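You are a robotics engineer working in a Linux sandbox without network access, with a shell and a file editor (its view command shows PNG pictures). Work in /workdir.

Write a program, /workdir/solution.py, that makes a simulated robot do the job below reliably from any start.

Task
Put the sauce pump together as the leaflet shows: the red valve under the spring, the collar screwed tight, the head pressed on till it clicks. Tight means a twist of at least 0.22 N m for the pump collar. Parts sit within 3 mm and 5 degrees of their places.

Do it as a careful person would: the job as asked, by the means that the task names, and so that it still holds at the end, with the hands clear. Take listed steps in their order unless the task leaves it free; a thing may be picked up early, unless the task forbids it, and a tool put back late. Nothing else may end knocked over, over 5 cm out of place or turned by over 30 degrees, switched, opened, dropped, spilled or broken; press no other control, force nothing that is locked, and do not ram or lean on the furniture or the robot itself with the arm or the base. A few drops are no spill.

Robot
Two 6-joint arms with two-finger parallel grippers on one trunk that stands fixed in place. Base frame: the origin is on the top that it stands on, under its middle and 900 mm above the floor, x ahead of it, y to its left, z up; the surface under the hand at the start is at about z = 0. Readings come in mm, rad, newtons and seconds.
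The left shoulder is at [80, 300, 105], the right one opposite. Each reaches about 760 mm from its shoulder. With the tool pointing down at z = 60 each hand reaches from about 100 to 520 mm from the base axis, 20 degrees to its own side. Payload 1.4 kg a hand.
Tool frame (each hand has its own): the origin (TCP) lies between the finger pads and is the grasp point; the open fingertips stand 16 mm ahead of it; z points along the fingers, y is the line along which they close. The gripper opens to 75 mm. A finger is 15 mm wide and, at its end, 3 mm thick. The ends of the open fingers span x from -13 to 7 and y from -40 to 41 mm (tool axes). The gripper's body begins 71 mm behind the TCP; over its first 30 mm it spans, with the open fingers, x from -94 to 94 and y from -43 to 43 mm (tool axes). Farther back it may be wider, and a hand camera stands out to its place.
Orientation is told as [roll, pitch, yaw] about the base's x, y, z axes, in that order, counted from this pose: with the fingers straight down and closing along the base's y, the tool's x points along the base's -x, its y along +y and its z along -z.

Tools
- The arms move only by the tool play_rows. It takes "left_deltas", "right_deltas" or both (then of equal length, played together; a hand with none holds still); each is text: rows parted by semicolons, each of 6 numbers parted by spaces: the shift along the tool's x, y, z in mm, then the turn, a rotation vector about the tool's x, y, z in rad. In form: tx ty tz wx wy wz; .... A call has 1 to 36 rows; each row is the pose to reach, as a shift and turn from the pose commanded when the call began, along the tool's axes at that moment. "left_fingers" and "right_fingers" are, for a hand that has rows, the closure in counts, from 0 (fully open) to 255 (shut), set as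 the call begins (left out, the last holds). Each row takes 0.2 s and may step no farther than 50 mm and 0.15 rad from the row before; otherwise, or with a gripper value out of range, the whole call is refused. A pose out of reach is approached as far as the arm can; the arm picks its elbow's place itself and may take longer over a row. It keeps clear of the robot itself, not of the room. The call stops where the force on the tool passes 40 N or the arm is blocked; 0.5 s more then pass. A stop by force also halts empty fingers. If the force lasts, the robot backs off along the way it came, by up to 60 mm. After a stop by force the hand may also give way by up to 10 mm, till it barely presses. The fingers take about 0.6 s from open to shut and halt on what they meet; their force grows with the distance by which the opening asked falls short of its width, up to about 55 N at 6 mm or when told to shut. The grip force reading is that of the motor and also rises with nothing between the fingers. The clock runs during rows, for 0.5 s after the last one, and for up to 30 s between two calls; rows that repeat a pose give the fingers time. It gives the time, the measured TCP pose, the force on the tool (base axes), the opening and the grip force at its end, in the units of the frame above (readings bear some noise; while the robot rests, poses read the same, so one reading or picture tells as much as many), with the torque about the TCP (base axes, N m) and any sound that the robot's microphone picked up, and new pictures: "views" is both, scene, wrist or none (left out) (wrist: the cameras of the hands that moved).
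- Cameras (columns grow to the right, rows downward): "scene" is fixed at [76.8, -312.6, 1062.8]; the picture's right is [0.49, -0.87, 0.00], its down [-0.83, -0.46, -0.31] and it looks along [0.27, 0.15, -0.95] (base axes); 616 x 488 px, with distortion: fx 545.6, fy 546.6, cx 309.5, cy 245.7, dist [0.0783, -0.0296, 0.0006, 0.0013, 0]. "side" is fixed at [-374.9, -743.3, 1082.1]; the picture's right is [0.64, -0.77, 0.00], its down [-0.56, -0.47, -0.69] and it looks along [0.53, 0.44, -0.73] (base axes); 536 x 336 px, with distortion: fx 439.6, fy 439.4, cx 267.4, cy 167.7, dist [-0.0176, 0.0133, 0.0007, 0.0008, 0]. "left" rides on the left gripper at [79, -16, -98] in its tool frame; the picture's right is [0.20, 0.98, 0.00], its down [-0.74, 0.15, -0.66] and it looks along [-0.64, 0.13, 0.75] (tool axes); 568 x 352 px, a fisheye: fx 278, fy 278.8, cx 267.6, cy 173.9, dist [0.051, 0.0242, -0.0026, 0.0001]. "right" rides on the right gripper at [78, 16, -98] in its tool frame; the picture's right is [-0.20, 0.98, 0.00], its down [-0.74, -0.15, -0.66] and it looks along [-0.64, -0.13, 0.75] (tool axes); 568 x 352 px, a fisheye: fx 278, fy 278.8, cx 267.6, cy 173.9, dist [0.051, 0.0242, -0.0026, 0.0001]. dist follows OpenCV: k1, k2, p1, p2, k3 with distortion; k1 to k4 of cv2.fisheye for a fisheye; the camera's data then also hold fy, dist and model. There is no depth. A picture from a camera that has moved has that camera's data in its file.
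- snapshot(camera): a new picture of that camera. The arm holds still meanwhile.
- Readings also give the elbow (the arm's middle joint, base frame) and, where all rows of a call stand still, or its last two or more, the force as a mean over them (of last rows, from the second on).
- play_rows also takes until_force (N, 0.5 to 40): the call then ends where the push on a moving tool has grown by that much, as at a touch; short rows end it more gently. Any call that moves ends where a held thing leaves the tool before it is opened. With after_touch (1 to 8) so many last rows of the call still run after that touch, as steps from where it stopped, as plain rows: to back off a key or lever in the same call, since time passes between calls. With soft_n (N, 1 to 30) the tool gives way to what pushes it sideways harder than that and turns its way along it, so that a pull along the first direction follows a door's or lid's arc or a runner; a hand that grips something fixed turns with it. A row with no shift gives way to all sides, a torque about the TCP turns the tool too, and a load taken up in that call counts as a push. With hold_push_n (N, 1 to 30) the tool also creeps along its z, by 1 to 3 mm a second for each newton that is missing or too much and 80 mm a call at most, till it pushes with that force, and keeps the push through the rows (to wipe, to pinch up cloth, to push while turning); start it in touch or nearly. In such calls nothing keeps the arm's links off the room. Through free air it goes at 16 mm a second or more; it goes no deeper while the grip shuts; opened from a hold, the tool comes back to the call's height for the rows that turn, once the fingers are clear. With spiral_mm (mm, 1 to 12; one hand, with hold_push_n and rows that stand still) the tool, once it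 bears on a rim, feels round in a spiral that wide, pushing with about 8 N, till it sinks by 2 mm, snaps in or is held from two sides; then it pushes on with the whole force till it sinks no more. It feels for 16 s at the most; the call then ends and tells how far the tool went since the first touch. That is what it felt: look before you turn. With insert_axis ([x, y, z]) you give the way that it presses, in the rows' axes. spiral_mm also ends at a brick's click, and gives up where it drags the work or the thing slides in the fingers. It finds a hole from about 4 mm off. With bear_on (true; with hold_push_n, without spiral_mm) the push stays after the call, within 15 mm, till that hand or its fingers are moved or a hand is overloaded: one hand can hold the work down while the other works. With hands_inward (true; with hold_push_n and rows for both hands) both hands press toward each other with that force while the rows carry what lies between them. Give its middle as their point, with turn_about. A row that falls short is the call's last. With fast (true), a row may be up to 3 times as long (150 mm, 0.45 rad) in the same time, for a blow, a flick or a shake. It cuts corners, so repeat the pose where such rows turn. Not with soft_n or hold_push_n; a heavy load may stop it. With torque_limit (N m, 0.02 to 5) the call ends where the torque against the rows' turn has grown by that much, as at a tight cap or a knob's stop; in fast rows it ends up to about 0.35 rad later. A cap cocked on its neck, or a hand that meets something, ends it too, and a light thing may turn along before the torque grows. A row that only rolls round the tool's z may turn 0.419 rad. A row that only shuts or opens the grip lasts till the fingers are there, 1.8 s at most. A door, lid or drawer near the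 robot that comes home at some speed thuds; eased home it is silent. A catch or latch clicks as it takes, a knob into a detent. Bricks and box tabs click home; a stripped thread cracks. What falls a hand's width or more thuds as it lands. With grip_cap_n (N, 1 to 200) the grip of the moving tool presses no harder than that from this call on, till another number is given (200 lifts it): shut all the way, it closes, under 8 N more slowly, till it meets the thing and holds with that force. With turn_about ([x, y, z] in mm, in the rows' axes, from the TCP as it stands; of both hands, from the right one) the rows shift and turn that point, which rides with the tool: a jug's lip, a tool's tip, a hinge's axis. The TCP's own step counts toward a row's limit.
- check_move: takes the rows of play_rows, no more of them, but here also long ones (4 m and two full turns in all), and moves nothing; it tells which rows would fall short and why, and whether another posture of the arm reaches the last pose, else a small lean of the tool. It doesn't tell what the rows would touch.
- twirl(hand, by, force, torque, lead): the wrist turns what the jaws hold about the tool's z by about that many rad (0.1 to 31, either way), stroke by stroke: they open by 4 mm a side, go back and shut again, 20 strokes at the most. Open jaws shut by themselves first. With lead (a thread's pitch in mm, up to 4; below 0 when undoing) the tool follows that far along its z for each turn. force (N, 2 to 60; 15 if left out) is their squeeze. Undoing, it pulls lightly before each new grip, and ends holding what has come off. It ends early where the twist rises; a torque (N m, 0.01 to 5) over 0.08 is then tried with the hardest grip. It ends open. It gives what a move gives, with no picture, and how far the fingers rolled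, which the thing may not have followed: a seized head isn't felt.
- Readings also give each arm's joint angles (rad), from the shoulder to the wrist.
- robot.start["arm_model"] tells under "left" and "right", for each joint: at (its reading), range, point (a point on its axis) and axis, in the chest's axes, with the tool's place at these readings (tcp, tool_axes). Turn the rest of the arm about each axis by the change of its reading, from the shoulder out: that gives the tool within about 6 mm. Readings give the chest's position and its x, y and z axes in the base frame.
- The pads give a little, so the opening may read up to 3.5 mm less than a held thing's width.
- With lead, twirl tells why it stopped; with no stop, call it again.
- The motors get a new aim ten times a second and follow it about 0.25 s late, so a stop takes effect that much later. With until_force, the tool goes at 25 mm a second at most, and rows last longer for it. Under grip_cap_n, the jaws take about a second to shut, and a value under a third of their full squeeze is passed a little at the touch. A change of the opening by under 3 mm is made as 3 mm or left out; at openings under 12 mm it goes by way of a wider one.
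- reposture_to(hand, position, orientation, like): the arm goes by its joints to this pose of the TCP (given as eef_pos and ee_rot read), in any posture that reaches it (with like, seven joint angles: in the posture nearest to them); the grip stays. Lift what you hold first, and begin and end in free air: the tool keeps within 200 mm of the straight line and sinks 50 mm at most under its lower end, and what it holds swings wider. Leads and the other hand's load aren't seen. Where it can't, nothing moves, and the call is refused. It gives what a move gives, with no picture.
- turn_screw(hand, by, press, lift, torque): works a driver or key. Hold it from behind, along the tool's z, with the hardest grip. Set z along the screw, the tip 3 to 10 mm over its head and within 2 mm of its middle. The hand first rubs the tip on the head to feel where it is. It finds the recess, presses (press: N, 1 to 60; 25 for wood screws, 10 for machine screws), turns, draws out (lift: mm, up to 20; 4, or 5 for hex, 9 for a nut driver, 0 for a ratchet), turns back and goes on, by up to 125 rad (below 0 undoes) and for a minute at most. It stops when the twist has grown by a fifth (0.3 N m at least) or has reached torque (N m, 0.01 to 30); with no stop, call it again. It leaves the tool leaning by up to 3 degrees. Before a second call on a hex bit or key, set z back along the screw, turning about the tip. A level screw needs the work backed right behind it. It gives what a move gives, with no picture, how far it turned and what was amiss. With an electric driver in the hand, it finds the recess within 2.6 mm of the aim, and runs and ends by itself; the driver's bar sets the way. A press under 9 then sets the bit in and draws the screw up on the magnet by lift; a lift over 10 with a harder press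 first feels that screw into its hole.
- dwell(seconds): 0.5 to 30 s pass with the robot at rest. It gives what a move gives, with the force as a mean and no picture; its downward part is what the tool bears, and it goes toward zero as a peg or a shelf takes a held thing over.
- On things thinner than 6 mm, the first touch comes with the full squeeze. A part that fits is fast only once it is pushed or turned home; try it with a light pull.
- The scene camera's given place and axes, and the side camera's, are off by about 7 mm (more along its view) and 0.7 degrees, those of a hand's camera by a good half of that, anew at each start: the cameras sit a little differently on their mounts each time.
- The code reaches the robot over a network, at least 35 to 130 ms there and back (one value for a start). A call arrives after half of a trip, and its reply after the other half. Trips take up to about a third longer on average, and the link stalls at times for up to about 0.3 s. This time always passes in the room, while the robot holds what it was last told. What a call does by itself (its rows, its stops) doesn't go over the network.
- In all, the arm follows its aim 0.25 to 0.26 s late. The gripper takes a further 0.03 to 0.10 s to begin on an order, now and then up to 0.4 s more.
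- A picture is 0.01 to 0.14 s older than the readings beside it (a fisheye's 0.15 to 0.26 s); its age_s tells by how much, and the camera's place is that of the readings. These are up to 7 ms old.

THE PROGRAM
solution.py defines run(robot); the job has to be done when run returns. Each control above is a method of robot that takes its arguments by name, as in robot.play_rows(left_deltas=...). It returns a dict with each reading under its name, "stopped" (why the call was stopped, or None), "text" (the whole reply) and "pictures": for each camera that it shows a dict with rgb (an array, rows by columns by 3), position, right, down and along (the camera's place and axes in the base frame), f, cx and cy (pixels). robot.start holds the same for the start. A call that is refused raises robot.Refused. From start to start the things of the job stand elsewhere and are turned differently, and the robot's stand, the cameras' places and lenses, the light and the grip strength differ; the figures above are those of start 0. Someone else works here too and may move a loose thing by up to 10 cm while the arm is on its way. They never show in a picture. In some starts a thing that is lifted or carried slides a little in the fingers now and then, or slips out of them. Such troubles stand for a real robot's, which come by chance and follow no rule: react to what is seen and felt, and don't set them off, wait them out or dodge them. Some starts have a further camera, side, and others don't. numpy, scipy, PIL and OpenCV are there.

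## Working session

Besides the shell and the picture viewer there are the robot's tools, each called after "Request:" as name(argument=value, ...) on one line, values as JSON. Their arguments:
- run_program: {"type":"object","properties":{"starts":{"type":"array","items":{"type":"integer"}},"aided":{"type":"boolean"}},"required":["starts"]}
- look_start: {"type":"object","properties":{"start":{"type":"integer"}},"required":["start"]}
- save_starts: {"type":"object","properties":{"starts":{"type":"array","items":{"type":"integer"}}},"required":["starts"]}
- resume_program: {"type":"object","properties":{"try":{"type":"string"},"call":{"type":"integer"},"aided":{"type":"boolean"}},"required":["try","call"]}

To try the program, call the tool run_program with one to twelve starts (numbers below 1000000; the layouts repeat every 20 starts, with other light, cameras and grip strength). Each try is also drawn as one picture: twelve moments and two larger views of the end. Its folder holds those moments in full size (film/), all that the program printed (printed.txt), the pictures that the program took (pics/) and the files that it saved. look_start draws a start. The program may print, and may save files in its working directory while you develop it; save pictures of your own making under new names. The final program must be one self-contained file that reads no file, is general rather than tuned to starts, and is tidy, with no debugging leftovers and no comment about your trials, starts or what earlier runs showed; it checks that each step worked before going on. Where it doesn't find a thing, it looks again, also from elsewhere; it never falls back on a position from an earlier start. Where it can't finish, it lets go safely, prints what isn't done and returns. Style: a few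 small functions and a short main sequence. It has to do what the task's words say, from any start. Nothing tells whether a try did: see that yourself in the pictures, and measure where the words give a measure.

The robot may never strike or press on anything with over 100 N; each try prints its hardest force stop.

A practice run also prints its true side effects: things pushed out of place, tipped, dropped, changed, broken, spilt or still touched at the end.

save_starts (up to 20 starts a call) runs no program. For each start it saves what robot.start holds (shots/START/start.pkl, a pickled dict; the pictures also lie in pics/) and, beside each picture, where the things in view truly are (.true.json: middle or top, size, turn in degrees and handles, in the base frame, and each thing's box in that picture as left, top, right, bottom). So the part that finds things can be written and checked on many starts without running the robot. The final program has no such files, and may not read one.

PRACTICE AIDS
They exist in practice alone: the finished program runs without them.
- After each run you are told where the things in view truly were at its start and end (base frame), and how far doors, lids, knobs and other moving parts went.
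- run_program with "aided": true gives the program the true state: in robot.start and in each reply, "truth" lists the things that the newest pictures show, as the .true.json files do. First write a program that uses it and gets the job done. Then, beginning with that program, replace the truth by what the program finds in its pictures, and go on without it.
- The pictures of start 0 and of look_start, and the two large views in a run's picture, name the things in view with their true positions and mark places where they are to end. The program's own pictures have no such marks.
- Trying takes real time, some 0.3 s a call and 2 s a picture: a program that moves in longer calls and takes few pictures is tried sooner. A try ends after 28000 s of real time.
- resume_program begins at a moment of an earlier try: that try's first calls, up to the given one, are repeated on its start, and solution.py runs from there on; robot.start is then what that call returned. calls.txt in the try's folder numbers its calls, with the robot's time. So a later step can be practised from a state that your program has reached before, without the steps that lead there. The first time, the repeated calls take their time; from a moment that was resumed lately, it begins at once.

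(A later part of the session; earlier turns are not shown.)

```bash
cd /workdir; cat src/c_see.py; cat exp.py; cat summ.py; cat old/drive.py; cat dev.py
```

```text
# ---------------------------------------------------------------- seeing

ANY = (-9, -8, 8, 9)
COLOURS = {  # for warmth, pinkness and brightness: where the likeness begins, is full, is still full, and ends
    "blue": ((-9, -8, -0.35, 0), ANY, ANY),
    "cream": ((0, 0.15, 0.44, 0.56), (-0.36, -0.24, -0.06, 0.03), (-0.9, -0.4, 8, 9)),
    "pale": ((-0.35, -0.1, 0.42, 0.56), (-0.36, -0.24, 0.06, 0.15), (-0.9, -0.4, 8, 9)),
    "white": ((-0.25, -0.03, 0.15, 0.33), (-0.2, -0.09, 0.02, 0.12), (-0.5, -0.05, 8, 9)),
    "red": (ANY, (0.2, 0.55, 8, 9), ANY),
    "yellow": (ANY, (-9, -8, -0.45, -0.22), ANY),
    "brown": ((0.03, 0.25, 8, 9), (-0.05, 0.06, 0.35, 0.55), (-9, -8, 0.1, 0.5)),
    "black": ((-0.42, -0.15, 0.17, 0.42), (-0.22, -0.09, 0.07, 0.17), (-9, -8, -0.25, 0.2)),
    "coil": ((-9, -8, 0.35, 0.7), (-0.3, -0.15, 0.08, 0.2), ANY),
    "hole": (ANY, ANY, (-9, -8, -2.5, 0.8)),
    "steel": (ANY, ANY, ANY)}
STEPS = {"coil": 0.6, "hole": 0.12}  # these are told by a fall of their likeness across the edge


def ramp(value, low, high):
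    return np.clip((value - low) / (high - low), 0, 1)


def blur(image, width):
    return cv2.GaussianBlur(image.astype(np.float32), (0, 0), width)


@lru_cache(maxsize=9)
def brightness(view):
    return (view.picture["rgb"].astype(np.float32) / 255) ** 1.5


@lru_cache(maxsize=32)
def likeness(view, colour):
    """For each pixel, from 0 to 1, how well it could be a surface of that colour; a coil is told by its glitter."""
    balanced = blur(view.picture["rgb"] * view.balance, 2.5 if colour == "coil" else 0.7)
    red, green, blue = np.moveaxis(np.log((balanced + 8) / 128), -1, 0)
    shares = [np.interp(measure, knots, (0, 1, 1, 0))
              for measure, knots in zip((red - blue, red + blue - 2 * green, green), COLOURS[colour])]
    if colour == "coil":
        grey = blur(np.sqrt(view.picture["rgb"].mean(2) / 255), 0.5)
        closed, opened = (cv2.morphologyEx(grey, kind, np.ones((7, 7))) for kind in (cv2.MORPH_CLOSE, cv2.MORPH_OPEN))
        glitter = blur(closed - opened, 1)
        shares.append(ramp(glitter + cv2.morphologyEx(glitter, cv2.MORPH_OPEN, np.ones((6, 6))), 0.04, 0.26))
    return np.prod(shares, axis=0).astype(np.float32)


def shown(view, points, covers):
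    """Whether the points lie in the picture with none of the covers before them."""
    pixels, (rows, columns, _) = view.project(points), view.picture["rgb"].shape
    inside = (pixels > 3).all(-1) & (pixels < [columns - 4, rows - 4]).all(-1)
    for cover in covers + hands(view):
        inside[inside] = ~cover.hides(place(view.pose), points[inside])
    return inside


@dataclass
class Edges:
    """Points of a thing's outline in one picture: their places in the thing's frame, their pixels and outward normals,
    the length of outline that each stands for, and from 0 to 1 how much the picture looks like that edge at OFFSETS."""
    local: np.ndarray
    pixels: np.ndarray
    normals: np.ndarray
    lengths: np.ndarray
    signs: np.ndarray

    def moves(self, view, pose, camera=None):
        """By how many pixels each point moves outwards when the thing takes this pose."""
        return ((view.project(apply(pose, self.local), camera) - self.pixels) * self.normals).sum(-1)


def edge_signs(view, colour, pixels, normals, offsets):
    lines, beside = pixels[:, None] + offsets[:, None] * normals[:, None], normals[:, None, ::-1] * [1, -1]
    inside, outside = (sample(likeness(view, colour), lines + k * normals[:, None]) for k in (-2, 2))
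    gate = ramp(inside - outside, 0, STEPS[colour]) if colour in STEPS else inside * (1 - 0.6 * outside)
    image = likeness(view, colour) if colour == "coil" else brightness(view)
    profiles = sum(sample(image, lines + k * beside) for k in (-1, 0, 1)).reshape(*inside.shape, -1) / 3
    change = norm(np.gradient(profiles, 0.5, axis=1), axis=-1) / (norm(profiles, axis=-1) + 0.3)
    crest = cv2.dilate(np.nan_to_num(change), np.ones((1, 7)))
    return np.nan_to_num(gate * (change / (crest + 1e-6)) ** 2 * crest / (crest + 0.025))


def find_edges(view, thing, covers, offsets):
    found = [(np.zeros((0, 3)), np.zeros((0, 2)), np.zeros((0, 2)), np.zeros(0), np.zeros((0, len(offsets))))]
    for colour, local, outwards, along in thing.outline(place(view.pose)):
        points, outwards, along = apply(thing.pose, local), outwards @ thing.pose[:3, :3].T, along @ thing.pose[:3, :3].T
        kept = shown(view, points, covers) & shown(view, points + 1.5 * unit(outwards), covers)
        if kept.any():
            pixels, normals = pixels_across(view, points[kept], outwards[kept], unit(along[kept]))
            lengths = norm(view.project((points + along)[kept]) - pixels, axis=1)
            found.append((local[kept], pixels, normals, lengths, edge_signs(view, colour, pixels, normals, offsets)))
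    return Edges(*map(np.concatenate, zip(*found)))


def fit(views, thing, freedoms, covers, scales=(1, 0.3), slack=0.6):
    """The pose near the thing's own in which its outline best lies on edges in the pictures, and what share of it does.

    Each freedom is a row of shift and turn, in the thing's frame, by about which the pose may be off;
    the pictures may disagree by about slack mm."""
    random, best = np.random.default_rng(0), np.zeros(len(freedoms))
    for scale in scales:
        if not views:
            return thing.pose, 0.0
        poses = thing.pose @ from_row((best + 0.01 * np.eye(len(best) + 1, len(best), -1)) @ freedoms)
        nearest = min(norm(place(view.pose) - place(poses[0])) / view.picture["f"] for view in views)
        spread = max(norm(to_row(from_row(freedoms))[:, :3], axis=1).max(), 40 * abs(freedoms[:, 3:]).max())
        count = int(np.clip(5 * scale * spread / nearest, 10, 160))
        edges = [find_edges(view, thing.at(poses[0]), covers, np.arange(-count, count + 1) / 2) for view in views]
        slopes = 200 * np.hstack([edge.moves(view, poses[1:]) for edge, view in zip(edges, views)]).astype(np.float32)
        lengths, signs = np.hstack([edge.lengths for edge in edges]), np.vstack([edge.signs for edge in edges])
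        if lengths.sum() < 20:
            return poses[0], 0.0
        steps, middles = np.zeros((1, len(best))), np.arange(len(signs)) * signs.shape[1] + count + 0.5
        for noise in scale * 0.55 ** np.arange(7):
            width = max(0.25 * noise * np.median(norm(slopes, axis=0)), slack / nearest)
            soft = cv2.GaussianBlur(cv2.dilate(signs, np.ones((1, 2 * int(width) + 1))), (0, 1), width + 0.3)
            tries = steps[random.integers(len(steps), size=500)] + noise * random.normal(size=(500, len(best)))
            tries = np.vstack([steps, tries])
            totals = soft.take((middles + np.clip(tries.astype(np.float32) @ slopes, -count, count)).astype(int)) @ lengths
            order = np.argsort(1.5 * ((best + tries) ** 2).sum(1) - totals)[:15]
            steps = tries[order]
        best = best + steps[0]
    return thing.pose @ from_row(best @ freedoms), totals[order[0]] / (lengths.sum() + 30)


def freedoms(shifts, turns, pivot=0 * Z, axes=np.eye(3)):
    """Shifts along three axes and turns about them in degrees, with the turns about the pivot; all in a thing's frame."""
    turned = np.array(turns)[:, None] * DEG * axes
    rows = np.block([[np.array(shifts)[:, None] * axes, 0 * axes], [np.cross(pivot, turned), turned]])
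    return rows[rows.any(1)]


def glimpse(view, thing, point, covers, reach=3.0, sway=0.0):
    """The pose of a thing as this one picture shows it, and how well it fits; it may sway about a point of its own."""
    ray = unit(place(thing.pose @ shift(point)) - place(view.pose))
    across = unit(np.cross(Z, ray))
    axes = np.array([across, np.cross(ray, across), ray]) @ thing.pose[:3, :3]
    square, sways = thing.name in ("crock", "lid"), np.where(Z + (thing.name == "head"), sway, 0)
    loose = np.vstack([freedoms((reach, reach, 1 + square), sways, point, axes), freedoms(0 * Z, 1.5 * square * Z, point)])
    return fit([view], thing, loose, covers, (1, 0.4, 0.15), 0.2)


def outline_errors(view, thing, covers, spread):
    """Finds a thing's outline within about spread mm; returns its errors, in spreads, as a function of its and the camera's pose."""
    reach = max(1.5, spread * view.picture["f"] / norm(place(thing.pose) - place(view.pose)))
    offsets = np.arange(-2 * reach - 2, 2 * reach + 2.1, 0.5)
    edges = find_edges(view, thing, covers, offsets)
    found, strength = strongest_step(edges.signs, offsets, reach)
    return lambda pose, camera: ramp(strength, 0.1, 0.5) / reach * (edges.moves(view, pose, camera) - found)


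def fit_pair(views, things, looses, points, covers, wide=1.0, riding=False):
    """The poses of a part and of what it goes on that two pictures agree on, each with how well it fits.

    The looses are their freedoms, and the points lie where they matter. If riding, the part follows the other thing."""
    def state(x):
        own, other, camera = (from_row(some @ loose) for some, loose in zip(np.split(x, cuts), looses))
        poses = [things[0].pose @ own, things[1].pose @ other]
        poses[0] = poses[1] @ inv(things[1].pose) @ poses[0] if riding else poses[0]
        return poses, [views[0].pose, second @ camera]

    def residuals(x):
        poses, cameras = state(x)
        return 0.4 * np.concatenate([errors(poses[j], cameras[k]) for (k, j), errors in outlines.items()])

    looses = [*looses, freedoms((2.5, 2.5, 2.5), (0.3, 0.3, 0.3), 170 * Z)]
    cuts, second, outlines = np.cumsum([len(loose) for loose in looses[:2]]), views[1].pose, {}
    x, scores = np.zeros(sum(map(len, looses))), np.zeros((2, 2))
    for reach, (k, j) in itertools.product((wide, 0.4), ((0, 1), (1, 1), (0, 0), (1, 0))):
        poses, cameras = state(x)
        views[1].move_to(cameras[1])
        around, sway = covers + [things[1 - j].at(poses[1 - j])], abs(looses[j][:, 3:]).max() / DEG
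        seen, scores[k, j] = glimpse(views[k], things[j].at(poses[j]), points[j], around, reach * (1.5 + 1.5 * j), reach * sway)
        outlines[k, j] = outline_errors(views[k], things[j].at(seen), around, 0.7)
        x = robust_step(residuals, x)
    views[1].move_to(second)
    return [*zip(state(x)[0], scores.mean(0))]


def find_board(scene):
    points = np.transpose(grid(np.arange(50, 650, 5), np.arange(-650, 650, 5), [BOARD_TOP]))
    blue = np.nan_to_num(sample(likeness(scene, "blue"), scene.project(points))).reshape(120, -1)
    middle = points[cv2.blur(blue, (124, 52), borderType=cv2.BORDER_CONSTANT).argmax()]
    board = Thing("board", BOARD, shift(middle * [1, 1, 0]))
    pose, score = fit([scene], board, freedoms((25, 25, 15), (0, 0, 3)), [])
    if score < 0.15:
        raise Trouble("the board is not in sight")
    return board.at(shift(-pose[2, 3] * Z) @ pose)


def resting(part, pose, board):
    """The pose, raised or lowered until the part just lies on the board or the top."""
    points = apply(pose, np.vstack([solid.skin for solid in part.solids]))
    floor = BOARD_TOP * (board.distance(points * [1, 1, 0] + 6 * Z) < 0)
    return shift((floor - points[:, 2]).max() * Z) @ pose


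def likely_places(views, part, board, covers):
    """Where over the board and beside it the pictures agree on the part's colour, the best first."""
    body, step = part.solids[0], 4
    size = np.ptp(body.corners, axis=0)
    flat = apply(board.pose, np.transpose(grid(np.arange(-220, 210, step), np.arange(-400, 400, step), [0])))
    votes = []
    for height in np.linspace(size.min() / 2, BOARD_TOP + body.centre[2], 3):
        points = flat + height * Z
        seen = np.array([shown(view, points, covers) / norm(points - place(view.pose), axis=1) for view in views])
        likes = np.nan_to_num([sample(likeness(view, body.colour), view.project(points)) for view in views])
        share = ((seen * likes).sum(0) / (seen.sum(0) + 0.002)).reshape(-1, 200)
        votes.append(blur(share ** 2, size[0] / 5 / step) - 0.7 * blur(share ** 2, size[0] / step))
    votes = np.max(votes, axis=0)
    peaks = ((votes == cv2.dilate(votes, np.ones((int(size[0] / step) | 1,) * 2))) & (votes > 0.02)).ravel()
    for cover in covers:
        peaks[peaks] = cover.distance(flat[peaks] + (BOARD_TOP + 7) * Z) > 4
    order = np.argsort(-votes.ravel()[peaks])
    return flat[peaks][order], votes.ravel()[peaks][order]


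def best_views(views, point, covers, count):
    seeing = [view for view in views if shown(view, point[None], covers)[0]]
    return sorted(seeing, key=lambda view: norm(place(view.pose) - point) / view.picture["f"])[:count]


def ways_to_lie(part, point, board):
    """Poses in which a part may rest about here: upright, tipped over the board's rim, or on its side."""
    around = np.arange(12) * 30 * DEG
    spins = turn(Z, around[:3] if part.name in ("crock", "lid") else around if part.name == "head" else around[:1])
    turns, size = [spins], np.ptp(part.solids[0].corners, axis=0)
    rim, ahead, left = board.distance(point + np.array([0 * X, X, Y]) + 6 * Z)
    if size[0] < 60 and size[2] < 30 and -8 < rim < size[0] / 2:
        turns.append(turn(unit(np.array([rim - left, ahead - rim, 0])), 24 * DEG) @ spins)
    if part.turns == 24:
        turns.append(turn(Z, around[:6] if part.reversible else around) @ turn(Y, (72 if size[2] > 60 else 90) * DEG))
    return [resting(part, shift(point) @ turned @ shift(-part.solids[0].centre), board) for turned in np.vstack(turns)]


def refit(views, part, pose, board, covers, reach=4.0):
    """Fits a part's pose to the nearest pictures. It is taken to lie flat unless it fits better aslant: a little
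    better where it reaches over the board's rim, or else much better."""
    views, covers = best_views(views, place(pose @ shift(part.middle)), covers, 8), covers + [board]
    pose, score = fit(views, part.at(pose), freedoms([reach] * 3, (8, 8, 8 * (part.turns < 24)), part.middle), covers)
    level = turn(unit(np.cross(Z, pose[:3, 2])) @ pose[:3, :3], -wrap(tilt(pose), 90 * DEG))
    flat = resting(part, pose @ shift(part.middle) @ level @ shift(-part.middle), board)
    spin = 5 * (part.turns < 24 or abs(flat[2, 2]) < 0.5)
    flat, flat_score = fit(views, part.at(flat), freedoms((reach / 2, reach / 2, 1), spin * Z, part.middle, flat[:3, :3]), covers)
    rim = board.distance(apply(pose, np.vstack([solid.corners for solid in part.solids])) * [1, 1, 0] + 6 * Z)
    score *= 0.9 if rim.min() < 3 and rim.max() > -3 else 0.75
    return (flat, flat_score) if flat_score > score else (pose, score)


def find(views, part, board, covers):
    """Poses that the part may be in, each with how well it fits, the best first."""
    size = np.ptp(part.solids[0].corners, axis=0)
    places, votes = likely_places(views, part, board, covers)
    loose, found = freedoms(np.clip(size / 4, 4, 25), (10, 10, 15 * (part.turns < 24)), part.middle), []
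    for point, vote in zip(places[:8], votes):
        if vote < 0.25 * votes[0] or any(score > 0.47 for _, score in found):
< truncated lines 256-307 >
... in r.items() if a not in('pictures','truth')}),open('calls.pkl','ab'))
            if any(w in r['text'] for w in('heard','sound','click','thud','crack')): log('HEARD',[l[:80] for l in r['text'].split('\n') if any(w in l for w in('heard','sound','click','thud','crack'))],{k:v for k,v in r.items() if 'sound' in k or 'heard' in k})
            if r.get('stopped'): log('STOP',r['stopped'][:150])
            return r
        return f
def true_pose(part,t):
    h=max(S.corners[:,2].max() for S in part.solids);y=t['yaw']*DEG
    M=shift(t['centre'])@turn(Z,y-90*DEG*(part.name in('crock','head')))@shift(-h/2*Z)
    return M@shift(-24*X) if part.name=='head' else M
def centre(p,pose=None):
    h=max(S.corners[:,2].max() for S in p.solids);return place((p.pose if pose is None else pose)@shift(h/2*Z+24*X*(p.name=='head')))
def tr(p,pose=None):
    T=S.spy.truth
    if 'ring' in p.name.split():
        L=[t for t in S.spy.last.get('truth') or [] if t['name']=='portion ring']+T.get('rings',[])
        return min(L[:2],key=lambda t:norm(centre(p,pose)-t['centre'])) if L else None
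    return T.get(NAMES[p.name])
def vs(p,pose=None):
    pose=p.pose if pose is None else pose
    if pose is None: return 'none'
    t=tr(p,pose);c=centre(p,pose)
    return '%s t%.0f y%.0f'%(c.round(),tilt(pose)/DEG,wrap(yaw(pose)+np.pi/2)/DEG)+(' err %s T t%.0f y%.0f'%((c-t['centre']).round(1),t['tilt'],t['yaw']) if t else '')
def rel(p):
    t=tr(p);c=S.spy.truth.get('sauce crock')
    if not t or not c: return ''
    h=max(S.corners[:,2].max() for S in p.solids);d=np.subtract(t['centre'],c['centre'])+[0,0,50-h/2]
    if p.name=='head': d=d-turn(Z,(t['yaw']-90)*DEG)[:3,0]*24
    return 'TRUE %s t%.0f dy%.0f'%(d.round(),t['tilt'],wrap(t['yaw']-c['yaw'],90 if p.name=='lid' else 360))
def slim(v): return dict(v.__dict__,hands=dict(v.hands))
def vdump(views,name='views.pkl'): pickle.dump([slim(v) for v in views],open(name,'wb'))
def mkview(d):
    v=View(d['camera'],d['picture'],d['pose'],d['joints'],d['hands'],d.get('balance',np.ones(3)));v.__dict__.update(d);return v
def vload(name): return [mkview(d) for d in pickle.load(open(name,'rb'))]
def dump(b,name,views=True,**k):
    st=dict(models={n:(a.drawn_mount,a.model.error,a.slack,a.extra,a.load and a.load.name,a.hold) for n,a in b.rig.arms.items()},scene=b.rig.scene_error,balance=b.rig.balance,board=b.board.pose,poses={n:p.pose for n,p in b.parts.items()},fitted=[p.name for p in b.fitted],truth=S.spy.truth,n=S.spy.n,views=[slim(v) for v in b.views[-30:]] if views else [],**k)
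    pickle.dump(st,open(name,'wb'))
def restore(b,name):
    st=pickle.load(open(name,'rb'))
    for n,a in b.rig.arms.items():
        a.drawn_mount,e,a.slack,a.extra,l,a.hold=st['models'][n];a.aim=a.joints();a.model=ArmModel(a.side,a.drawn_mount,e);a.load=l and b.parts[l]
    b.rig.scene_error=st['scene'];b.rig.balance=st['balance'];b.board=Thing('board',BOARD,st['board']);b.fixtures=fixtures(b.board)
    for n,p in st['poses'].items(): b.parts[n].pose=p
    b.floor=st.get('floor') or b.crock.pose[2,3];b.rig.up=b.crock.pose[:3,2]
    b.fitted=[b.parts[n] for n in st['fitted']];b.views=[mkview(d) for d in st['views']];return st
def resume(robot,path):
    spy=Spy(robot);spy.start=dict(robot.start,pictures=pickle.load(open('/workdir/shots/0/start.pkl','rb'))['pictures'])
    b=Bench(spy);st=restore(b,'/workdir/runs/'+path);spy.n=st['n'];spy.truth=dict(st['truth'],**spy.truth);return b
def oops():
    t=traceback.format_exc().strip().split('\n');m=('OOPS',[l.strip().split('/')[-1].replace('.py", line','').replace(', in','') for l in t if l.strip().startswith('File') and 'exp.py' not in l][-5:],t[-1]);print(*m);log(*m)
def overlay(v,things,centre,half,size=330,covers=()):
    c=np.array(centre,float);d=c-place(v.pose);r=unit(np.cross(d,Z));u=unit(np.cross(r,d))
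    a,b=np.meshgrid(np.linspace(-half,half,size),np.linspace(half,-half,size))
    im=cv2.remap(v.picture['rgb'][:,:,::-1],v.project(c+a[...,None]*r+b[...,None]*u).astype(np.float32),None,cv2.INTER_CUBIC)
    for t,col in zip(things,((0,255,0),(0,0,255),(255,0,255),(0,255,255))):
        for _,loc,_,_ in t.outline(place(v.pose)):
            P=apply(t.pose,loc);P=P[shown(v,P,list(covers)+[o for o in things if o is not t])]-place(v.pose);P=P*((d@d)/(P@d))[:,None]-d
            for x,y in zip(P@r,P@u): cv2.circle(im,(int(round((x/half+1)*(size-1)/2)),int(round((1-y/half)*(size-1)/2))),1,col,-1)
    return im
def hook(owner,name,after=None,before=None):
    fn=getattr(owner,name,None)
    if fn is None: return
    def g(*a,**k):
        if before: before(*a,**k)
        S.depth+=1
        try: r=fn(*a,**k)
        finally: S.depth-=1
        if after:
            try: after(r,*a,**k)
            except Exception: log('hook failed',name,traceback.format_exc()[-300:])
        return r
    setattr(owner,name,g)
def limit(n):
    S.count=getattr(S,'count',0)+(n=='free_hands')
    if S.count>getattr(S,'most',4): raise KeyboardInterrupt('too many troubles')
def trace():
    G=[];F=[]
    hook(dev,'glimpse',lambda r,v,t,p,c,*a,**k:G.append((v,t,r,p,c)))
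    hook(dev,'fit',lambda r,V,t,*a,**k:F.__setitem__(slice(None),[r[1]]))
    def show(b,part,target,c,half):
        m,_,cov=landmark(b,target);V=b.views[-2:];p0=V[1].pose;V[1].move_to(S.cam)
        cv2.imwrite('s%04d_%s.jpg'%(S.spy.n,part.name.replace(' ','')),mont([overlay(v,[part,m],c,half,300,[x for x in cov if x is not part]) for v in V],2));V[1].move_to(p0)
    def scs(): return ' '.join('%.2f/%.2f'%(r[0][1],r[1][1]) for r in S.R)
    def sight_(r,b,arm,gate,**k):
        part=arm.load;t=b.parts[gate.target];h=gate.other;c=place(t.pose@shift(h*Z));show(b,part,t,c+5*Z,80 if part.name=='lid' else 46);p=shift(gate.own*Z)
        log('sight',t.name,scs(),'at',offset(b,part,gate),'t%.1f'%(tilt(inv(b.crock.pose)@part.pose)/DEG),'y%.1f'%(yaw(inv(b.crock.pose)@part.pose)/DEG) if part.turns<24 else '','dp',place(part.pose@p)-place(S.pre['poses'][part.name]@p),'dt',c-place(S.pre['poses'][t.name]@shift(h*Z)),rel(part),'tt%.1f'%(tilt(t.pose)/DEG)+rel(t)[4:] if t.name=='plunger' else 'L'+rel(b.parts['lid'])[4:] if k else '')
    def inspect_(r,b,arm,part):
        t=b.parts[part.gates[-1].target];show(b,part,t,place(b.crock.pose@shift((part.seat+part.length+110)/2*Z)),75);L=inv(b.crock.pose)@part.pose
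        log('INSPECT',scs(),place(L),'t%.1f y%.1f'%(tilt(L)/DEG,yaw(L)/DEG),rel(part),'L'+rel(b.parts['lid'])[4:],'crock',vs(b.crock)[-42:])
    def presight(b,arm,gate,**k): S.pre=dict(poses={n:p.pose for n,p in b.parts.items()},hold=arm.hold,fitted=[p.name for p in b.fitted],part=(arm.load or gate).name,gate=arm.load and arm.load.gates.index(gate),k=k);S.b=b;S.R=[]
    hook(dev,'sight',sight_,presight);hook(dev,'inspect',inspect_,presight)
    hook(dev,'fit_pair',lambda r,*a,**k:S.R.append(r))
    hook(dev,'both_views',lambda r,*a:pickle.dump(dict(S.pre,views=[slim(v) for v in r]),open('s%04d.pkl'%S.spy.n,'wb')))
    hook(View,'move_to',before=lambda v,p:setattr(S,'cam',v.pose))
    def watch_(r,b,arm,h,*a):
        t=place(b.crock.pose@shift(h*Z));o=b.rig.other(arm);e=place(o.pose()@o.model.mount)-t
        log('watch d%.0f down %.0f off-y %.0f'%(norm(e),np.arcsin(unit(e)[2])/DEG,np.arccos(abs(unit(e[:2])@unit(arm.pose()[:2,1])))/DEG))
    hook(dev,'watch',watch_)
    hook(Rig,'allows',lambda r,rig,arm,*a:r or log('NOT ALLOWED',arm.name,S.spy.last.get('text','')[:170]))
    def lid_(r,b):
        L=inv(r[1])@r[0];log('LID',scs(),place(L),'t%.1f y%.1f'%(tilt(L)/DEG,yaw(L)/DEG),rel(b.parts['lid']),'stand',vs(b.crock,r[1])[-42:]);V=b.views[-2:]
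        cv2.imwrite('s%04d_LID.jpg'%S.spy.n,mont([overlay(v,[b.parts['lid'].at(r[0]),b.crock.at(r[1])],place(r[1]@shift(80*Z)),105,300) for v in V],2));dump(b,'k%04d.pkl'%S.spy.n,False,V=[slim(v) for v in V],pre=S.pre3,floor=b.floor)
    hook(Bench,'find_lid',lid_,lambda b:(setattr(S,'R',[]),setattr(S,'pre3',{n:q.pose for n,q in b.parts.items()})))
    hook(Bench,'find_pump',lambda r,b:log('pump',vs(b.crock)))
    def appr(r,b,arm,tool,t,c,p):
        v,t,(m,sc),p,c=G[-1];cv2.imwrite('s%04d_app.jpg'%S.spy.n,overlay(v,[t.at(m)],place(t.pose@shift(p)),60,300,c));log('approach',arm.name,t.name,sc,place(r))
    hook(dev,'approach',appr)
    for n in('bring','press','push_again','free_hands','set_down'): hook(dev,n,before=lambda b,*a,n=n:(log(n.upper()),limit(n),n in('press','push_again') and dump(b,'b%04d_%s.pkl'%(S.spy.n,n),False)))
    hook(Bench,'survey_again',before=lambda b,p:(log('SURVEY'),setattr(S,'pre2',{n:q.pose for n,q in b.parts.items()})))
    hook(Bench,'locate',before=lambda b,p,hints=():S.spy.n>150 and dump(b,'l%04d_%s.pkl'%(S.spy.n,p.name.replace(' ','')),hints=hints,pre=getattr(S,'pre2',0)))
    hook(dev,'refit',lambda r,V,p,*a:S.depth<3 and S.spy.n>150 and log('refit',p.name,r[1]))
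    hook(dev,'screw_tight',before=lambda b,p:dump(b,'b%04d_screw.pkl'%S.spy.n,False))
    def twist(r,rig,c,**k):
        if getattr(S,'tw',0):
            a=rig.arms['left' if 'left_deltas' in k else 'right'];log('twist',a.reading('torque').round(2).tolist(),'yaw %.0f z %.1f'%(yaw(a.pose())/DEG,a.at(PINCH)[2]),a.reading('ft_force'))
    hook(Rig,'call',twist);hook(dev,'turn_stroke',lambda *a:setattr(S,'tw',0),lambda *a:setattr(S,'tw',1))
    hook(Arm,'arrive',lambda r,a,p,t,o=0:log('arrive %.0f'%o,a.at(p)-t+o*a.rig.up,'F %.0f'%a.push()))
    hook(dev,'enter',lambda r,*a:log('ENTER',r))
    hook(Arm,'wiggle',lambda r,a,p,rad:log('wiggle',rad,a.at(p)-S.p,a.reading('ft_force')),lambda a,p,*k:setattr(S,'p',a.at(p)))
    hook(dev,'plan_carry',lambda r,b,p:log('plan',p.name,r[1],r[0].arm.name,'score',r[0].score,'lean %.0f h %.0f end t%.0f'%(np.arccos(-r[0].tool[2,2])/DEG,place(r[0].tool@shift(PINCH))[2],tilt(r[0].end)/DEG),vs(p)))
    hook(dev,'close_on',lambda r,arm,t,w:log('closed',arm.opening(),w))
    hook(dev,'mount',before=lambda b,p,*a:(dump(b,'b%04d_%s.pkl'%(S.spy.n,p.name.replace(' ',''))),log('MOUNT',p.name,'cpu %.0f t %.0f mem %d'%(time.process_time(),S.spy.t,resource.getrusage(0).ru_maxrss/1000))))
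    hook(dev,'insert',before=lambda b,a,e:dump(b,'b%04d_insert.pkl'%S.spy.n,False,spin=e))
    hook(Arm,'lower',lambda r,arm,goal,point,force,*a:log('lower f%.0f left %.1f maxF %.0f'%(force,r,S.F),arm.reading('ft_force'),'off',(place(arm.pose()@shift(point))-place(goal@shift(point)))[:2]),lambda *a:setattr(S,'F',0))
    hook(Arm,'push',lambda r,a:setattr(S,'F',max(getattr(S,'F',0),r)))
    hook(Bench,'locate',lambda r,b,p,*a:log('located',p.name,vs(p)))
    hook(dev,'find',lambda r,V,p,*a:log('find',p.name,[(place(q)[:2].round().tolist(),round(float(s),2)) for q,s in r[:3]]))
    hook(Bench,'find_label',lambda r,b:log('label',vs(b.crock)))
    hook(dev,'label_shares',lambda r,*a:log('shares',(r*10).round()))
    hook(dev,'screw_tight',lambda r,b,p:log('screwed',r.reading('torque')))
    init=Trouble.__init__;Trouble.__init__=lambda s,m:(init(s,m),log('TROUBLE',m))[0]
def verdict(b):
    for c in('scene','left','right'): b.rig.look(c)
    if S.spy.truth: log('END',*['%s %s;'%(n,rel(p)[5:]) for n,p in b.parts.items() if p.pose is not None and n!='crock'])

def calls(run):
    f=open('/workdir/runs/%s/calls.pkl'%run,'rb');L=[]
    while True:
        try: L.append(pickle.load(f))
        except EOFError: return L
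# python summ.py 045 : per part: seconds/sights/failed enters/wiggles/extra
import sys,glob,re
for d in sorted(glob.glob('runs/%s_*'%sys.argv[1])):
    T=open(d+'/log.txt').read();P=re.split(r'\n(?= *\d+ +MOUNT)',T);ts=[float(m) for m in re.findall(r'MOUNT.*? t (\d+)',T)]+[float(m) for m in re.findall(r'DONE t (\d+)',T)]
    out=['%s: sv %s'%(d[14:],int(ts[0]) if ts else '-')]
    for i,p in enumerate(P[1:]):
        n=re.search(r'MOUNT (.*?) cpu',p)[1].replace('first ring','r1').replace('second ring','r2')[:4];c=lambda w:len(re.findall(w,p))
        out.append('%s %s s%d'%(n,int(ts[i+1]-ts[i]) if i+1<len(ts) else '?',c(' sight '))+''.join(' %s%d'%(k,c(w)) for k,w in (('F','ENTER False'),('w','wiggle'),('D','SET_DOWN'),('P','PUSH_AGAIN'),('T','TROUBLE'),('X','STOP')) if c(w)))
    print(' | '.join(out))
    if len(sys.argv)>2:
        for l in T.split('\n'):
            if re.search('TROUBLE|OOPS|END|LID',l): print('    ',re.sub(' +',' ',l).replace('. ',' ').replace('[ ','[')[:330 if 'END' in l else 150])
import sys;sys.path.insert(0,'/workdir')
from exp import *
def unseat(b):
    lid=b.parts['lid'];rng=np.random.default_rng(int(abs(b.crock.pose[0,3])*1000));a=rng.uniform(0,7);d=rng.uniform(4,11)*np.array([np.cos(a),np.sin(a),0]);y=rng.choice([0,4])*DEG
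    if b.parts['collar'] in b.fitted: lid.grips=((31,46),(27,46));dev.grasps_of.cache_clear()
    def ins(b,arm,spin):
        goal=shift(d)@b.crock.pose@turn(Z,y)@shift(103*Z)@spin@inv(arm.hold);arm.slide(goal);arm.lower(shift(-9*Z)@goal,PINCH,5)
    keep=dev.insert,dev.push_down;dev.insert,dev.push_down=ins,lambda b,arm,s:dev.let_go(arm)
    try: dev.push_again(b,lid)
    finally: dev.insert,dev.push_down=keep
    b.move_pump(shift(d+3*Z));b.seat(b.fitted);b.rig.look('scene');log('UNSEATED LID',d,y/DEG,rel(lid))
def run(robot):
    b=Bench(Spy(robot));trace();S.until=2100;S.most=4
    try:
        b.survey()
        for p in list(b.parts.values())[1:]: dev.mount(b,p)
        log('DONE t %.0f'%S.spy.t);verdict(b)
        if S.spy.t<1850: unseat(b);dev.persist(b,dev.keep_seated,b.parts['lid'])
        b.park(*b.arms)
    except BaseException: oops()
    verdict(b)
# development helpers: loads src modules into one namespace
os_=__import__("os");os_.environ.update(OMP_NUM_THREADS="1",OPENBLAS_NUM_THREADS="1")
import glob,pickle,os,sys,time
import numpy as np
np.set_printoptions(precision=2,suppress=True,linewidth=170)
for _f in sorted(glob.glob('/workdir/src/*.py')):
    exec(compile(open(_f).read(),_f,'exec'),globals())
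cv2.setNumThreads(0)
from mont import mont
import __main__
class Fake:
    class Refused(Exception): pass
    def __init__(s,start): s.start=start
    def snapshot(s,camera): return s.next
def replay(L,pick=lambda r:True):
    f=Fake(L[0]);rig=Rig(f);V=[]
    for r in L[1:]:
        if 'left_eef_pos' in r:
            rig.reply=r
            for a in rig.arms.values(): a.update()
        for k in r.get('pictures',{}):
            if k!='side' and pick(r): f.next=r;v=rig.look(k);v.tag=r.get('tag');v.truth=r.get('truth');V.append(v)
    return rig,V
def rectify(v,centre,half=(30,30),k=7,up=Z):
    centre=np.array(centre,float);d=centre-place(v.pose);r=unit(np.cross(d,up))
    a,b=np.meshgrid(np.arange(-half[0]*k,half[0]*k)/k,-np.arange(-half[1]*k,half[1]*k)/k)
    px=v.project(centre+a[...,None]*r+b[...,None]*up).astype(np.float32)
    im=cv2.remap(v.picture['rgb'][:,:,::-1],px,None,cv2.INTER_CUBIC)
    for i in range(-half[0]//5*5,half[0]+1,5):
        for j in range(-half[1]//5*5,half[1]+1,5):
            cv2.circle(im,((i+half[0])*k,(half[1]-j)*k),2 if i==0 or j==0 else 1,(0,255,0),-1)
    cv2.putText(im,'el%.0f d%.0f z%.0f'%(np.degrees(np.arcsin(-unit(d)[2])),norm(d),centre[2]),(2,12),0,.45,(255,255,255));return im
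```

```bash
cd /workdir; sed -n 250,290p src/c_see.py; sed -n 1,22p exp.py | cut -c1-260; python summ.py 046
```

```text
    """Poses that the part may be in, each with how well it fits, the best first."""
    size = np.ptp(part.solids[0].corners, axis=0)
    places, votes = likely_places(views, part, board, covers)
    loose, found = freedoms(np.clip(size / 4, 4, 25), (10, 10, 15 * (part.turns < 24)), part.middle), []
    for point, vote in zip(places[:8], votes):
        if vote < 0.25 * votes[0] or any(score > 0.47 for _, score in found):
            break
        near = best_views(views, point + (BOARD_TOP + part.middle[2]) * Z, covers, 5)
        rough = [fit(near, part.at(pose), loose, covers + [board], (1, 0.4)) for pose in ways_to_lie(part, point, board)]
        fine = [refit(views, part, pose, board, covers, size.max() / 20 + 2) for pose, _ in best_first(rough)[:2]]
        found.append(best_first(fine)[0])
    return best_first(found)


def find_near(views, part, poses, covers):
    """The best fit of a part near any of these poses."""
    loose = freedoms((2, 2, 4), (4, 4, 10 * (part.turns < 24)), part.middle)
    return best_first([fit(best_views(views, place(pose @ shift(part.length * Z)), covers, 6), part.at(pose), loose, covers)
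                       for pose in poses])[0]


def best_first(fits):
    return sorted(fits, key=lambda result: -result[1])


def label_shares(views, crock, covers):
    """For each of the crock's four sides, how much of a dark label's border the pictures show there; NaN if they cannot."""
    around = unit(np.transpose(grid([0], np.linspace(-1, 1, 12), np.linspace(-1, 1, 12))))
    border, shares = around / abs(around).max(1, keepdims=True), []
    for side in crock.pose @ turn(Z, np.arange(4) * 90 * DEG):
        inner, outer = (apply(side, [57, 0, 53] + border * size) for size in ([0, 30, 18], [0, 44, 32]))
        steps = [np.zeros(0)]
        for view in (view for view in views if unit(place(view.pose) - place(side @ shift(53 * Z))) @ side[:3, 0] > 0.3):
            inside, outside = (sample(blur(view.picture["rgb"][..., 1], 0.7), view.project(points)) for points in (inner, outer))
            steps.append(ramp(outside / (inside + 1), 1.15, 1.5)[shown(view, inner, covers) & shown(view, outer, covers)])
        shares.append(np.hstack(steps).mean() if len(np.hstack(steps)) > 70 else np.nan)
    return np.array(shares)
# dev harness: logging, truth, dumps
import dev,traceback,copy,resource
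from dev import *
NAMES={'crock':'sauce crock','lid':'crock lid','barrel':'pump barrel','valve':'foot valve','spring':'return spring','plunger':'pump plunger','collar':'pump collar','head':'pump head'}
S=type('S',(),dict(spy=None,f=None,depth=0,n=0))
def log(*a):
    if S.f is None: S.f=open('log.txt','a')
    print('%4d'%(S.spy.n if S.spy else 0)+' '*S.depth,*['%.2f'%x if isinstance(x,(float,np.floating)) else np.array2string(x,precision=1) if isinstance(x,np.ndarray) else x for x in a],file=S.f,flush=True)
class Spy:
    def __init__(s,robot): s.r=robot;s.start=robot.start;s.Refused=robot.Refused;s.truth={};s.n=0;s.t=0;s.note(robot.start);S.spy=s
    def note(s,r):
        if 'left_eef_pos' not in r and not r.get('pictures'): s.last=dict(r,truth=s.last.get('truth'));return
        rings=[t for t in r.get('truth') or [] if t['name']=='portion ring']
        if len(rings)==2: s.truth['rings']=rings
        for t in r.get('truth') or []: s.truth[t['name']]=t
        s.last=r;s.t=r.get('time_s',s.t)
    def __getattr__(s,n):
        if n.startswith('__'): raise AttributeError(n)
        def f(**k):
            if s.t>getattr(S,'until',1e9): S.until=1e9;raise KeyboardInterrupt('out of time')
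            r=getattr(s.r,n)(**k);s.n+=1;s.note(r);pickle.dump((s.n,n,k,{a:b for a,b in r.items() if a not in('pictures','truth')}),open('calls.pkl','ab'))
            if any(w in r['text'] for w in('heard','sound','click','thud','crack')): log('HEARD',[l[:80] for l in r['text'].split('\n') if any(w in l for w in('heard','sound','click','thud','crack'))],{k:v for k,v in r.items() if 'sound' in k or 'heard' in k})
160: sv 217 | lid 72 s4 | barr 139 s4 | valv 56 s4 | spri 361 s32 F7 D1 | plun 284 s5 P1 T1 | coll 389 s12 F1 w3 X1 | r1 80 s4 | r2 92 s4 w1 | head ? s1 D2 T2
161: sv 292 | lid 71 s5 | barr 134 s4 w1 | valv 60 s4 | spri 120 s12 F2 | plun 107 s5 | coll 752 s8 T4 X1 | r1 73 s5 | r2 93 s4 w1 | head 170 s5 D1
162: sv 228 | lid 75 s4 | barr 112 s5 | valv 399 s4 D2 T1 | spri 136 s3 D1 | plun 103 s4 | coll 332 s14 F1 w3 X1 | r1 127 s8 F1 w3 | r2 158 s5 D1 | head 114 s5 P1
165: sv 218 | lid 168 s5 w1 T1 | barr 93 s4 | valv 440 s7 F1 D2 P1 T1 | spri 250 s12 F2 D1 | plun 139 s6 F1 | coll ? s16 F2 w4 D2 T2
171: sv 292 | lid 80 s4 | barr 286 s0 T1 X1 | valv 53 s4 | spri 530 s4 D2 T1 X1 | plun ? s4 D1 T2
174: sv 243 | lid 113 s7 F1 w2 | barr 134 s4 | valv 170 s3 D1 | spri 182 s8 F1 D1 | plun 112 s4 | coll 328 s12 F1 w2 X1 | r1 80 s4 | r2 186 s4 w1 D1 | head 157 s14 F1 w2 P2
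175: sv 362 | lid 154 s11 F2 w4 | barr 600 s8 w1 D1 T3 X1 | valv 123 s4 D1 | spri 67 s4 | plun 91 s3 | coll 287 s10 X1 | r1 79 s5 w1 | r2 177 s6 F1 w2 D1 | head 120 s7 w1
177: sv 531 | lid 95 s6 | barr 77 s4 | valv 569 s4 D3 T2 | spri 425 s8 F1 D1 T2 X1 | plun 99 s4 | coll ? s14 F2 w4
178: sv 156 | lid 145 s9 F1 w2 | barr 77 s4 | valv 62 s5 | spri 80 s7 F1 | plun 97 s3 | coll 346 s9 w3 X1 | r1 175 s5 T2 X4 | r2 74 s3 | head 105 s6 P1
179: sv 158 | lid 93 s4 | barr 73 s4 | valv 181 s4 D1 | spri ? s34 F5 D1 P7 T4
```

```bash
cd /workdir; cat > lg.sh <<'E'
#!/bin/bash
# lg.sh run from to
awk -v a=$2 -v b=$3 '$1>=a && $1<=b' runs/$1*/log.txt | grep -v "${4:-find \|refit\|shares\|located\|arrive\|twist\|NOT ALL}" | sed 's/  */ /g; s/\. / /g; s/\.\]/]/g; s/\[ /[/g' | cut -c1-170
E
chmod +x lg.sh; grep -n "MOUNT\|TROUBLE" runs/046_start171/log.txt | sed 's/  */ /g' | cut -c1-120
```

```text
24: 98 MOUNT lid cpu 101 t 292 mem 226
42: 147 MOUNT barrel cpu 105 t 372 mem 227
48: 159 TROUBLE the barrel slipped out of the fingers
71: 254 MOUNT valve cpu 166 t 658 mem 227
88: 285 MOUNT spring cpu 170 t 711 mem 227
96: 298 TROUBLE the spring slipped out of the fingers
137: 502 MOUNT plunger cpu 279 t 1241 mem 269
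163: 585 TROUBLE the plunger is not to be seen on the pump
178: 744 TROUBLE the plunger is nowhere to be seen
```

```bash
cd /workdir; ./lg.sh 046_start171 147 502 'refit\|shares\|arrive\|twist\|NOT ALL' | head -90
```

```text
 147 INSPECT 0.48/0.54 [-0.5 -0.4 94.6] t0.8 y-89.6 TRUE [0 -1 94] t0 dy0 L [0 -1 94] t0 dy0 crock 3] t0 y120 err [0.7 -1.7 1.4] T t0 y120
 147 MOUNT barrel cpu 105 t 372 mem 227
 147 BRING
 147 plan barrel True right score 15.70 lean 25 h 95 end t0 [462 -164 60] t0 y90 err [1.9 -0.8 -0.2] T t0 y45
 153 approach right barrel 0.50 [-0.7 1.4 1.5]
 156 closed 34.20 35.00
 159 STOP stopped in row 11 (right hand): the held thing left the tool; the commanded pose is now the measured one
 159 TROUBLE the barrel slipped out of the fingers
 159 FREE_HANDS
 163 SURVEY
 192 HEARD ['heard: thud'] {'heard': 'thud'}
 193 find crock [([348.0, -64.0], 0.34), ([591.0, 50.0], 0.16), ([573.0, 283.0], 0.14)]
 203 LID 0.42/0.52 [-0.1 -2.2 94.7] t1.5 y-0.3 TRUE [0 -1 94] t0 dy0 stand 63] t0 y121 err [1.5 0.1 1.1] T t0 y120
 203 pump [349 -64 64] t0 y121 err [2.5 -1.8 1.8] T t0 y120
 203 find barrel [([543.0, 150.0], 0.28), ([539.0, 179.0], 0.28), ([528.0, 274.0], 0.23)]
 217 find barrel [([526.0, 277.0], 0.24), ([532.0, 262.0], 0.22), ([548.0, 125.0], 0.16)]
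 239 find barrel [([526.0, 276.0], 0.24), ([532.0, 224.0], 0.23), ([593.0, -141.0], 0.19)]
 239 located barrel [349 -63 87] t2 y121 err [3.9 97.2 58.8] T t88 y139
 239 PRESS
 242 approach left lid 0.50 [-2.7 0.9 1.7]
 248 lower f24 left 0.5 maxF 2 [1.7 -2.4 1.3] off [0.2 -0.9]
 252 watch d251 down 31 off-y 5
 254 INSPECT 0.09/0.51 0.18/0.47 [-0.2 -0 25.4] t0.7 y0.0 TRUE [-1 -98 -32] t88 dy19 L [0 -1 94] t0 dy0 crock 5] t0 y121 err [1.4 -1.3 3.4] T t0 y120
 254 MOUNT valve cpu 166 t 658 mem 227
 254 BRING
 254 plan valve True left score 14.08 lean 35 h 17 end t0 [452 209 19] t0 y90 err [-0.3 0.5 -0.5] T t0 y-154
 260 approach left valve 0.48 [-1.3 0.8 -0 ]
 263 closed 19.30 21.00
 268 watch d221 down 28 off-y 5
 270 sight barrel 0.42/0.40 at [-0.6 -5.6 19.6] t1.3 dp [0.5 -0.3 0.8] dt [0.4 0.4 -0.7] TRUE [1 -6 149] t2 dy-4 
 274 sight barrel 0.42/0.40 at [0.1 -2 7.2] t0.2 dp [0.1 -0 0.2] dt [-0.7 -0.3 -0.8] TRUE [0 -2 136] t1 dy-4 
 277 sight barrel 0.41/0.41 at [-0.1 -0.2 4.6] t0.4 dp [0.1 0 0.4] dt [-0.1 -0 0.2] TRUE [-1 -1 134] t1 dy-4 
 280 lower f13 left 0.2 maxF 2 [0.9 -2.6 2.3] off [-1.4 1.9]
 282 sight barrel 0.00/0.43 0.13/0.42 at [-0.6 1.7 -7 ] t1.5 dp [0 0 0] dt [-0.3 0.2 0.1] TRUE [-2 0 122] t2 dy-4 L [0 -1 94] t0 dy0
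 282 ENTER True
 283 lower f16 left -0.8 maxF 2 [1.4 -1.9 0.9] off [0 -0.1]
 284 HEARD ['heard: thud'] {'heard': 'thud'}
 285 MOUNT spring cpu 170 t 711 mem 227
 285 BRING
 285 plan spring False right score 31.10 lean 55 h 25 end t0 [363 -430 10] t90 y87 err [2.3 -1.9 1.5] T t90 y-4
 291 approach right spring 0.33 [-1.7 3 0.5]
 295 closed 17.90 20.00
 296 SET_DOWN
 298 HEARD ['heard: thud'] {'heard': 'thud'}
 298 STOP stopped in row 8 (right hand): the held thing left the tool; the commanded pose is now the measured one
 298 TROUBLE the spring slipped out of the fingers
 298 FREE_HANDS
 302 SURVEY
 332 find crock [([345.0, -64.0], 0.22), ([574.0, 150.0], 0.14), ([594.0, -173.0], 0.13)]
 343 LID 0.35/0.52 [0.1 -2.4 94.9] t1.3 y0.5 TRUE [0 -1 94] t0 dy0 stand 63] t0 y120 err [1.5 0.2 1.1] T t0 y120
 343 pump [349 -64 64] t0 y121 err [2.8 -1.8 2.1] T t0 y120
 343 find spring [([395.0, -353.0], 0.56), ([481.0, -165.0], 0.28), ([485.0, -163.0], 0.28)]
 343 located spring [412 -338 23] t90 y-137 err [-0.7 1.4 1.6] T t90 y-47
 343 find plunger [([480.0, -120.0], 0.22), ([511.0, -129.0], 0.15), ([527.0, -197.0], 0.14)]
 357 find plunger [([483.0, -121.0], 0.2), ([289.0, -187.0], 0.18), ([533.0, -207.0], 0.13)]
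 378 find plunger [([482.0, -120.0], 0.21), ([529.0, -198.0], 0.14), ([544.0, -139.0], 0.14)]
 425 find plunger [([482.0, -120.0], 0.23), ([563.0, -210.0], 0.15), ([534.0, -209.0], 0.14)]
 425 located plunger [488 -167 10] t90 y-83 err [-1.2 -2.1 0.8] T t94 y9
 425 BRING
 425 plan spring False right score 35.36 lean 55 h 42 end t0 [412 -338 23] t90 y-137 err [-0.7 1.4 1.6] T t90 y-47
 429 approach right spring 0.51 [-0.8 -3 -1.7]
 434 closed 17.90 20.00
 435 SET_DOWN
 442 lower f5 left 13.7 maxF 9 [-0.6 -1.5 -0.4] off [-1.1 0.2]
 458 find spring [([272.0, 104.0], 0.48)]
 458 located spring [272 103 36] t0 y105 err [0.6 -1.5 0.8] T t180 y172
 458 BRING
 458 plan spring True left score 17.69 lean 35 h 42 end t0 [272 103 36] t0 y105 err [0.6 -1.5 0.8] T t180 y172
 464 approach left spring 0.49 [0.7 2.8 2.4]
 467 closed 17.60 20.00
 472 watch d250 down 19 off-y 2
 474 sight barrel 0.41/0.46 at [1 1.1 25.1] t0.3 dp [-0.4 0.4 0.9] dt [-0.1 -0.5 -0.1] TRUE [-1 0 154] t179 dy8 
 478 sight barrel 0.37/0.45 at [-2 -1.8 15.4] t0.4 dp [0.1 0 0.9] dt [-0.5 1 -0.3] TRUE [-2 -3 144] t180 dy7 
 481 sight barrel 0.42/0.44 at [-0.7 0.8 14.4] t0.6 dp [-0 0.6 0.9] dt [-0.3 -0.2 0.1] TRUE [-2 0 143] t180 dy7 
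 489 lower f15 left -0.3 maxF 2 [1 -3.1 0.8] off [1 1]
 491 sight barrel 0.23/0.44 0.25/0.45 at [0.7 -1 -11.2] t0.3 dp [-0.2 0.5 -0 ] dt [0.4 0.9 0.9] TRUE [0 -2 117] t180 dy7 L [0 -1 94] t0 dy0
 491 ENTER True
 500 lower f29 left -0.3 maxF 1 [0.7 -1.4 1.3] off [-0.5 2.7]
 502 MOUNT plunger cpu 279 t 1241 mem 269
 502 BRING
 502 plan plunger False right score 24.71 lean 85 h 58 end t90 [488 -167 10] t90 y-83 err [-1.2 -2.1 0.8] T t94 y9
```

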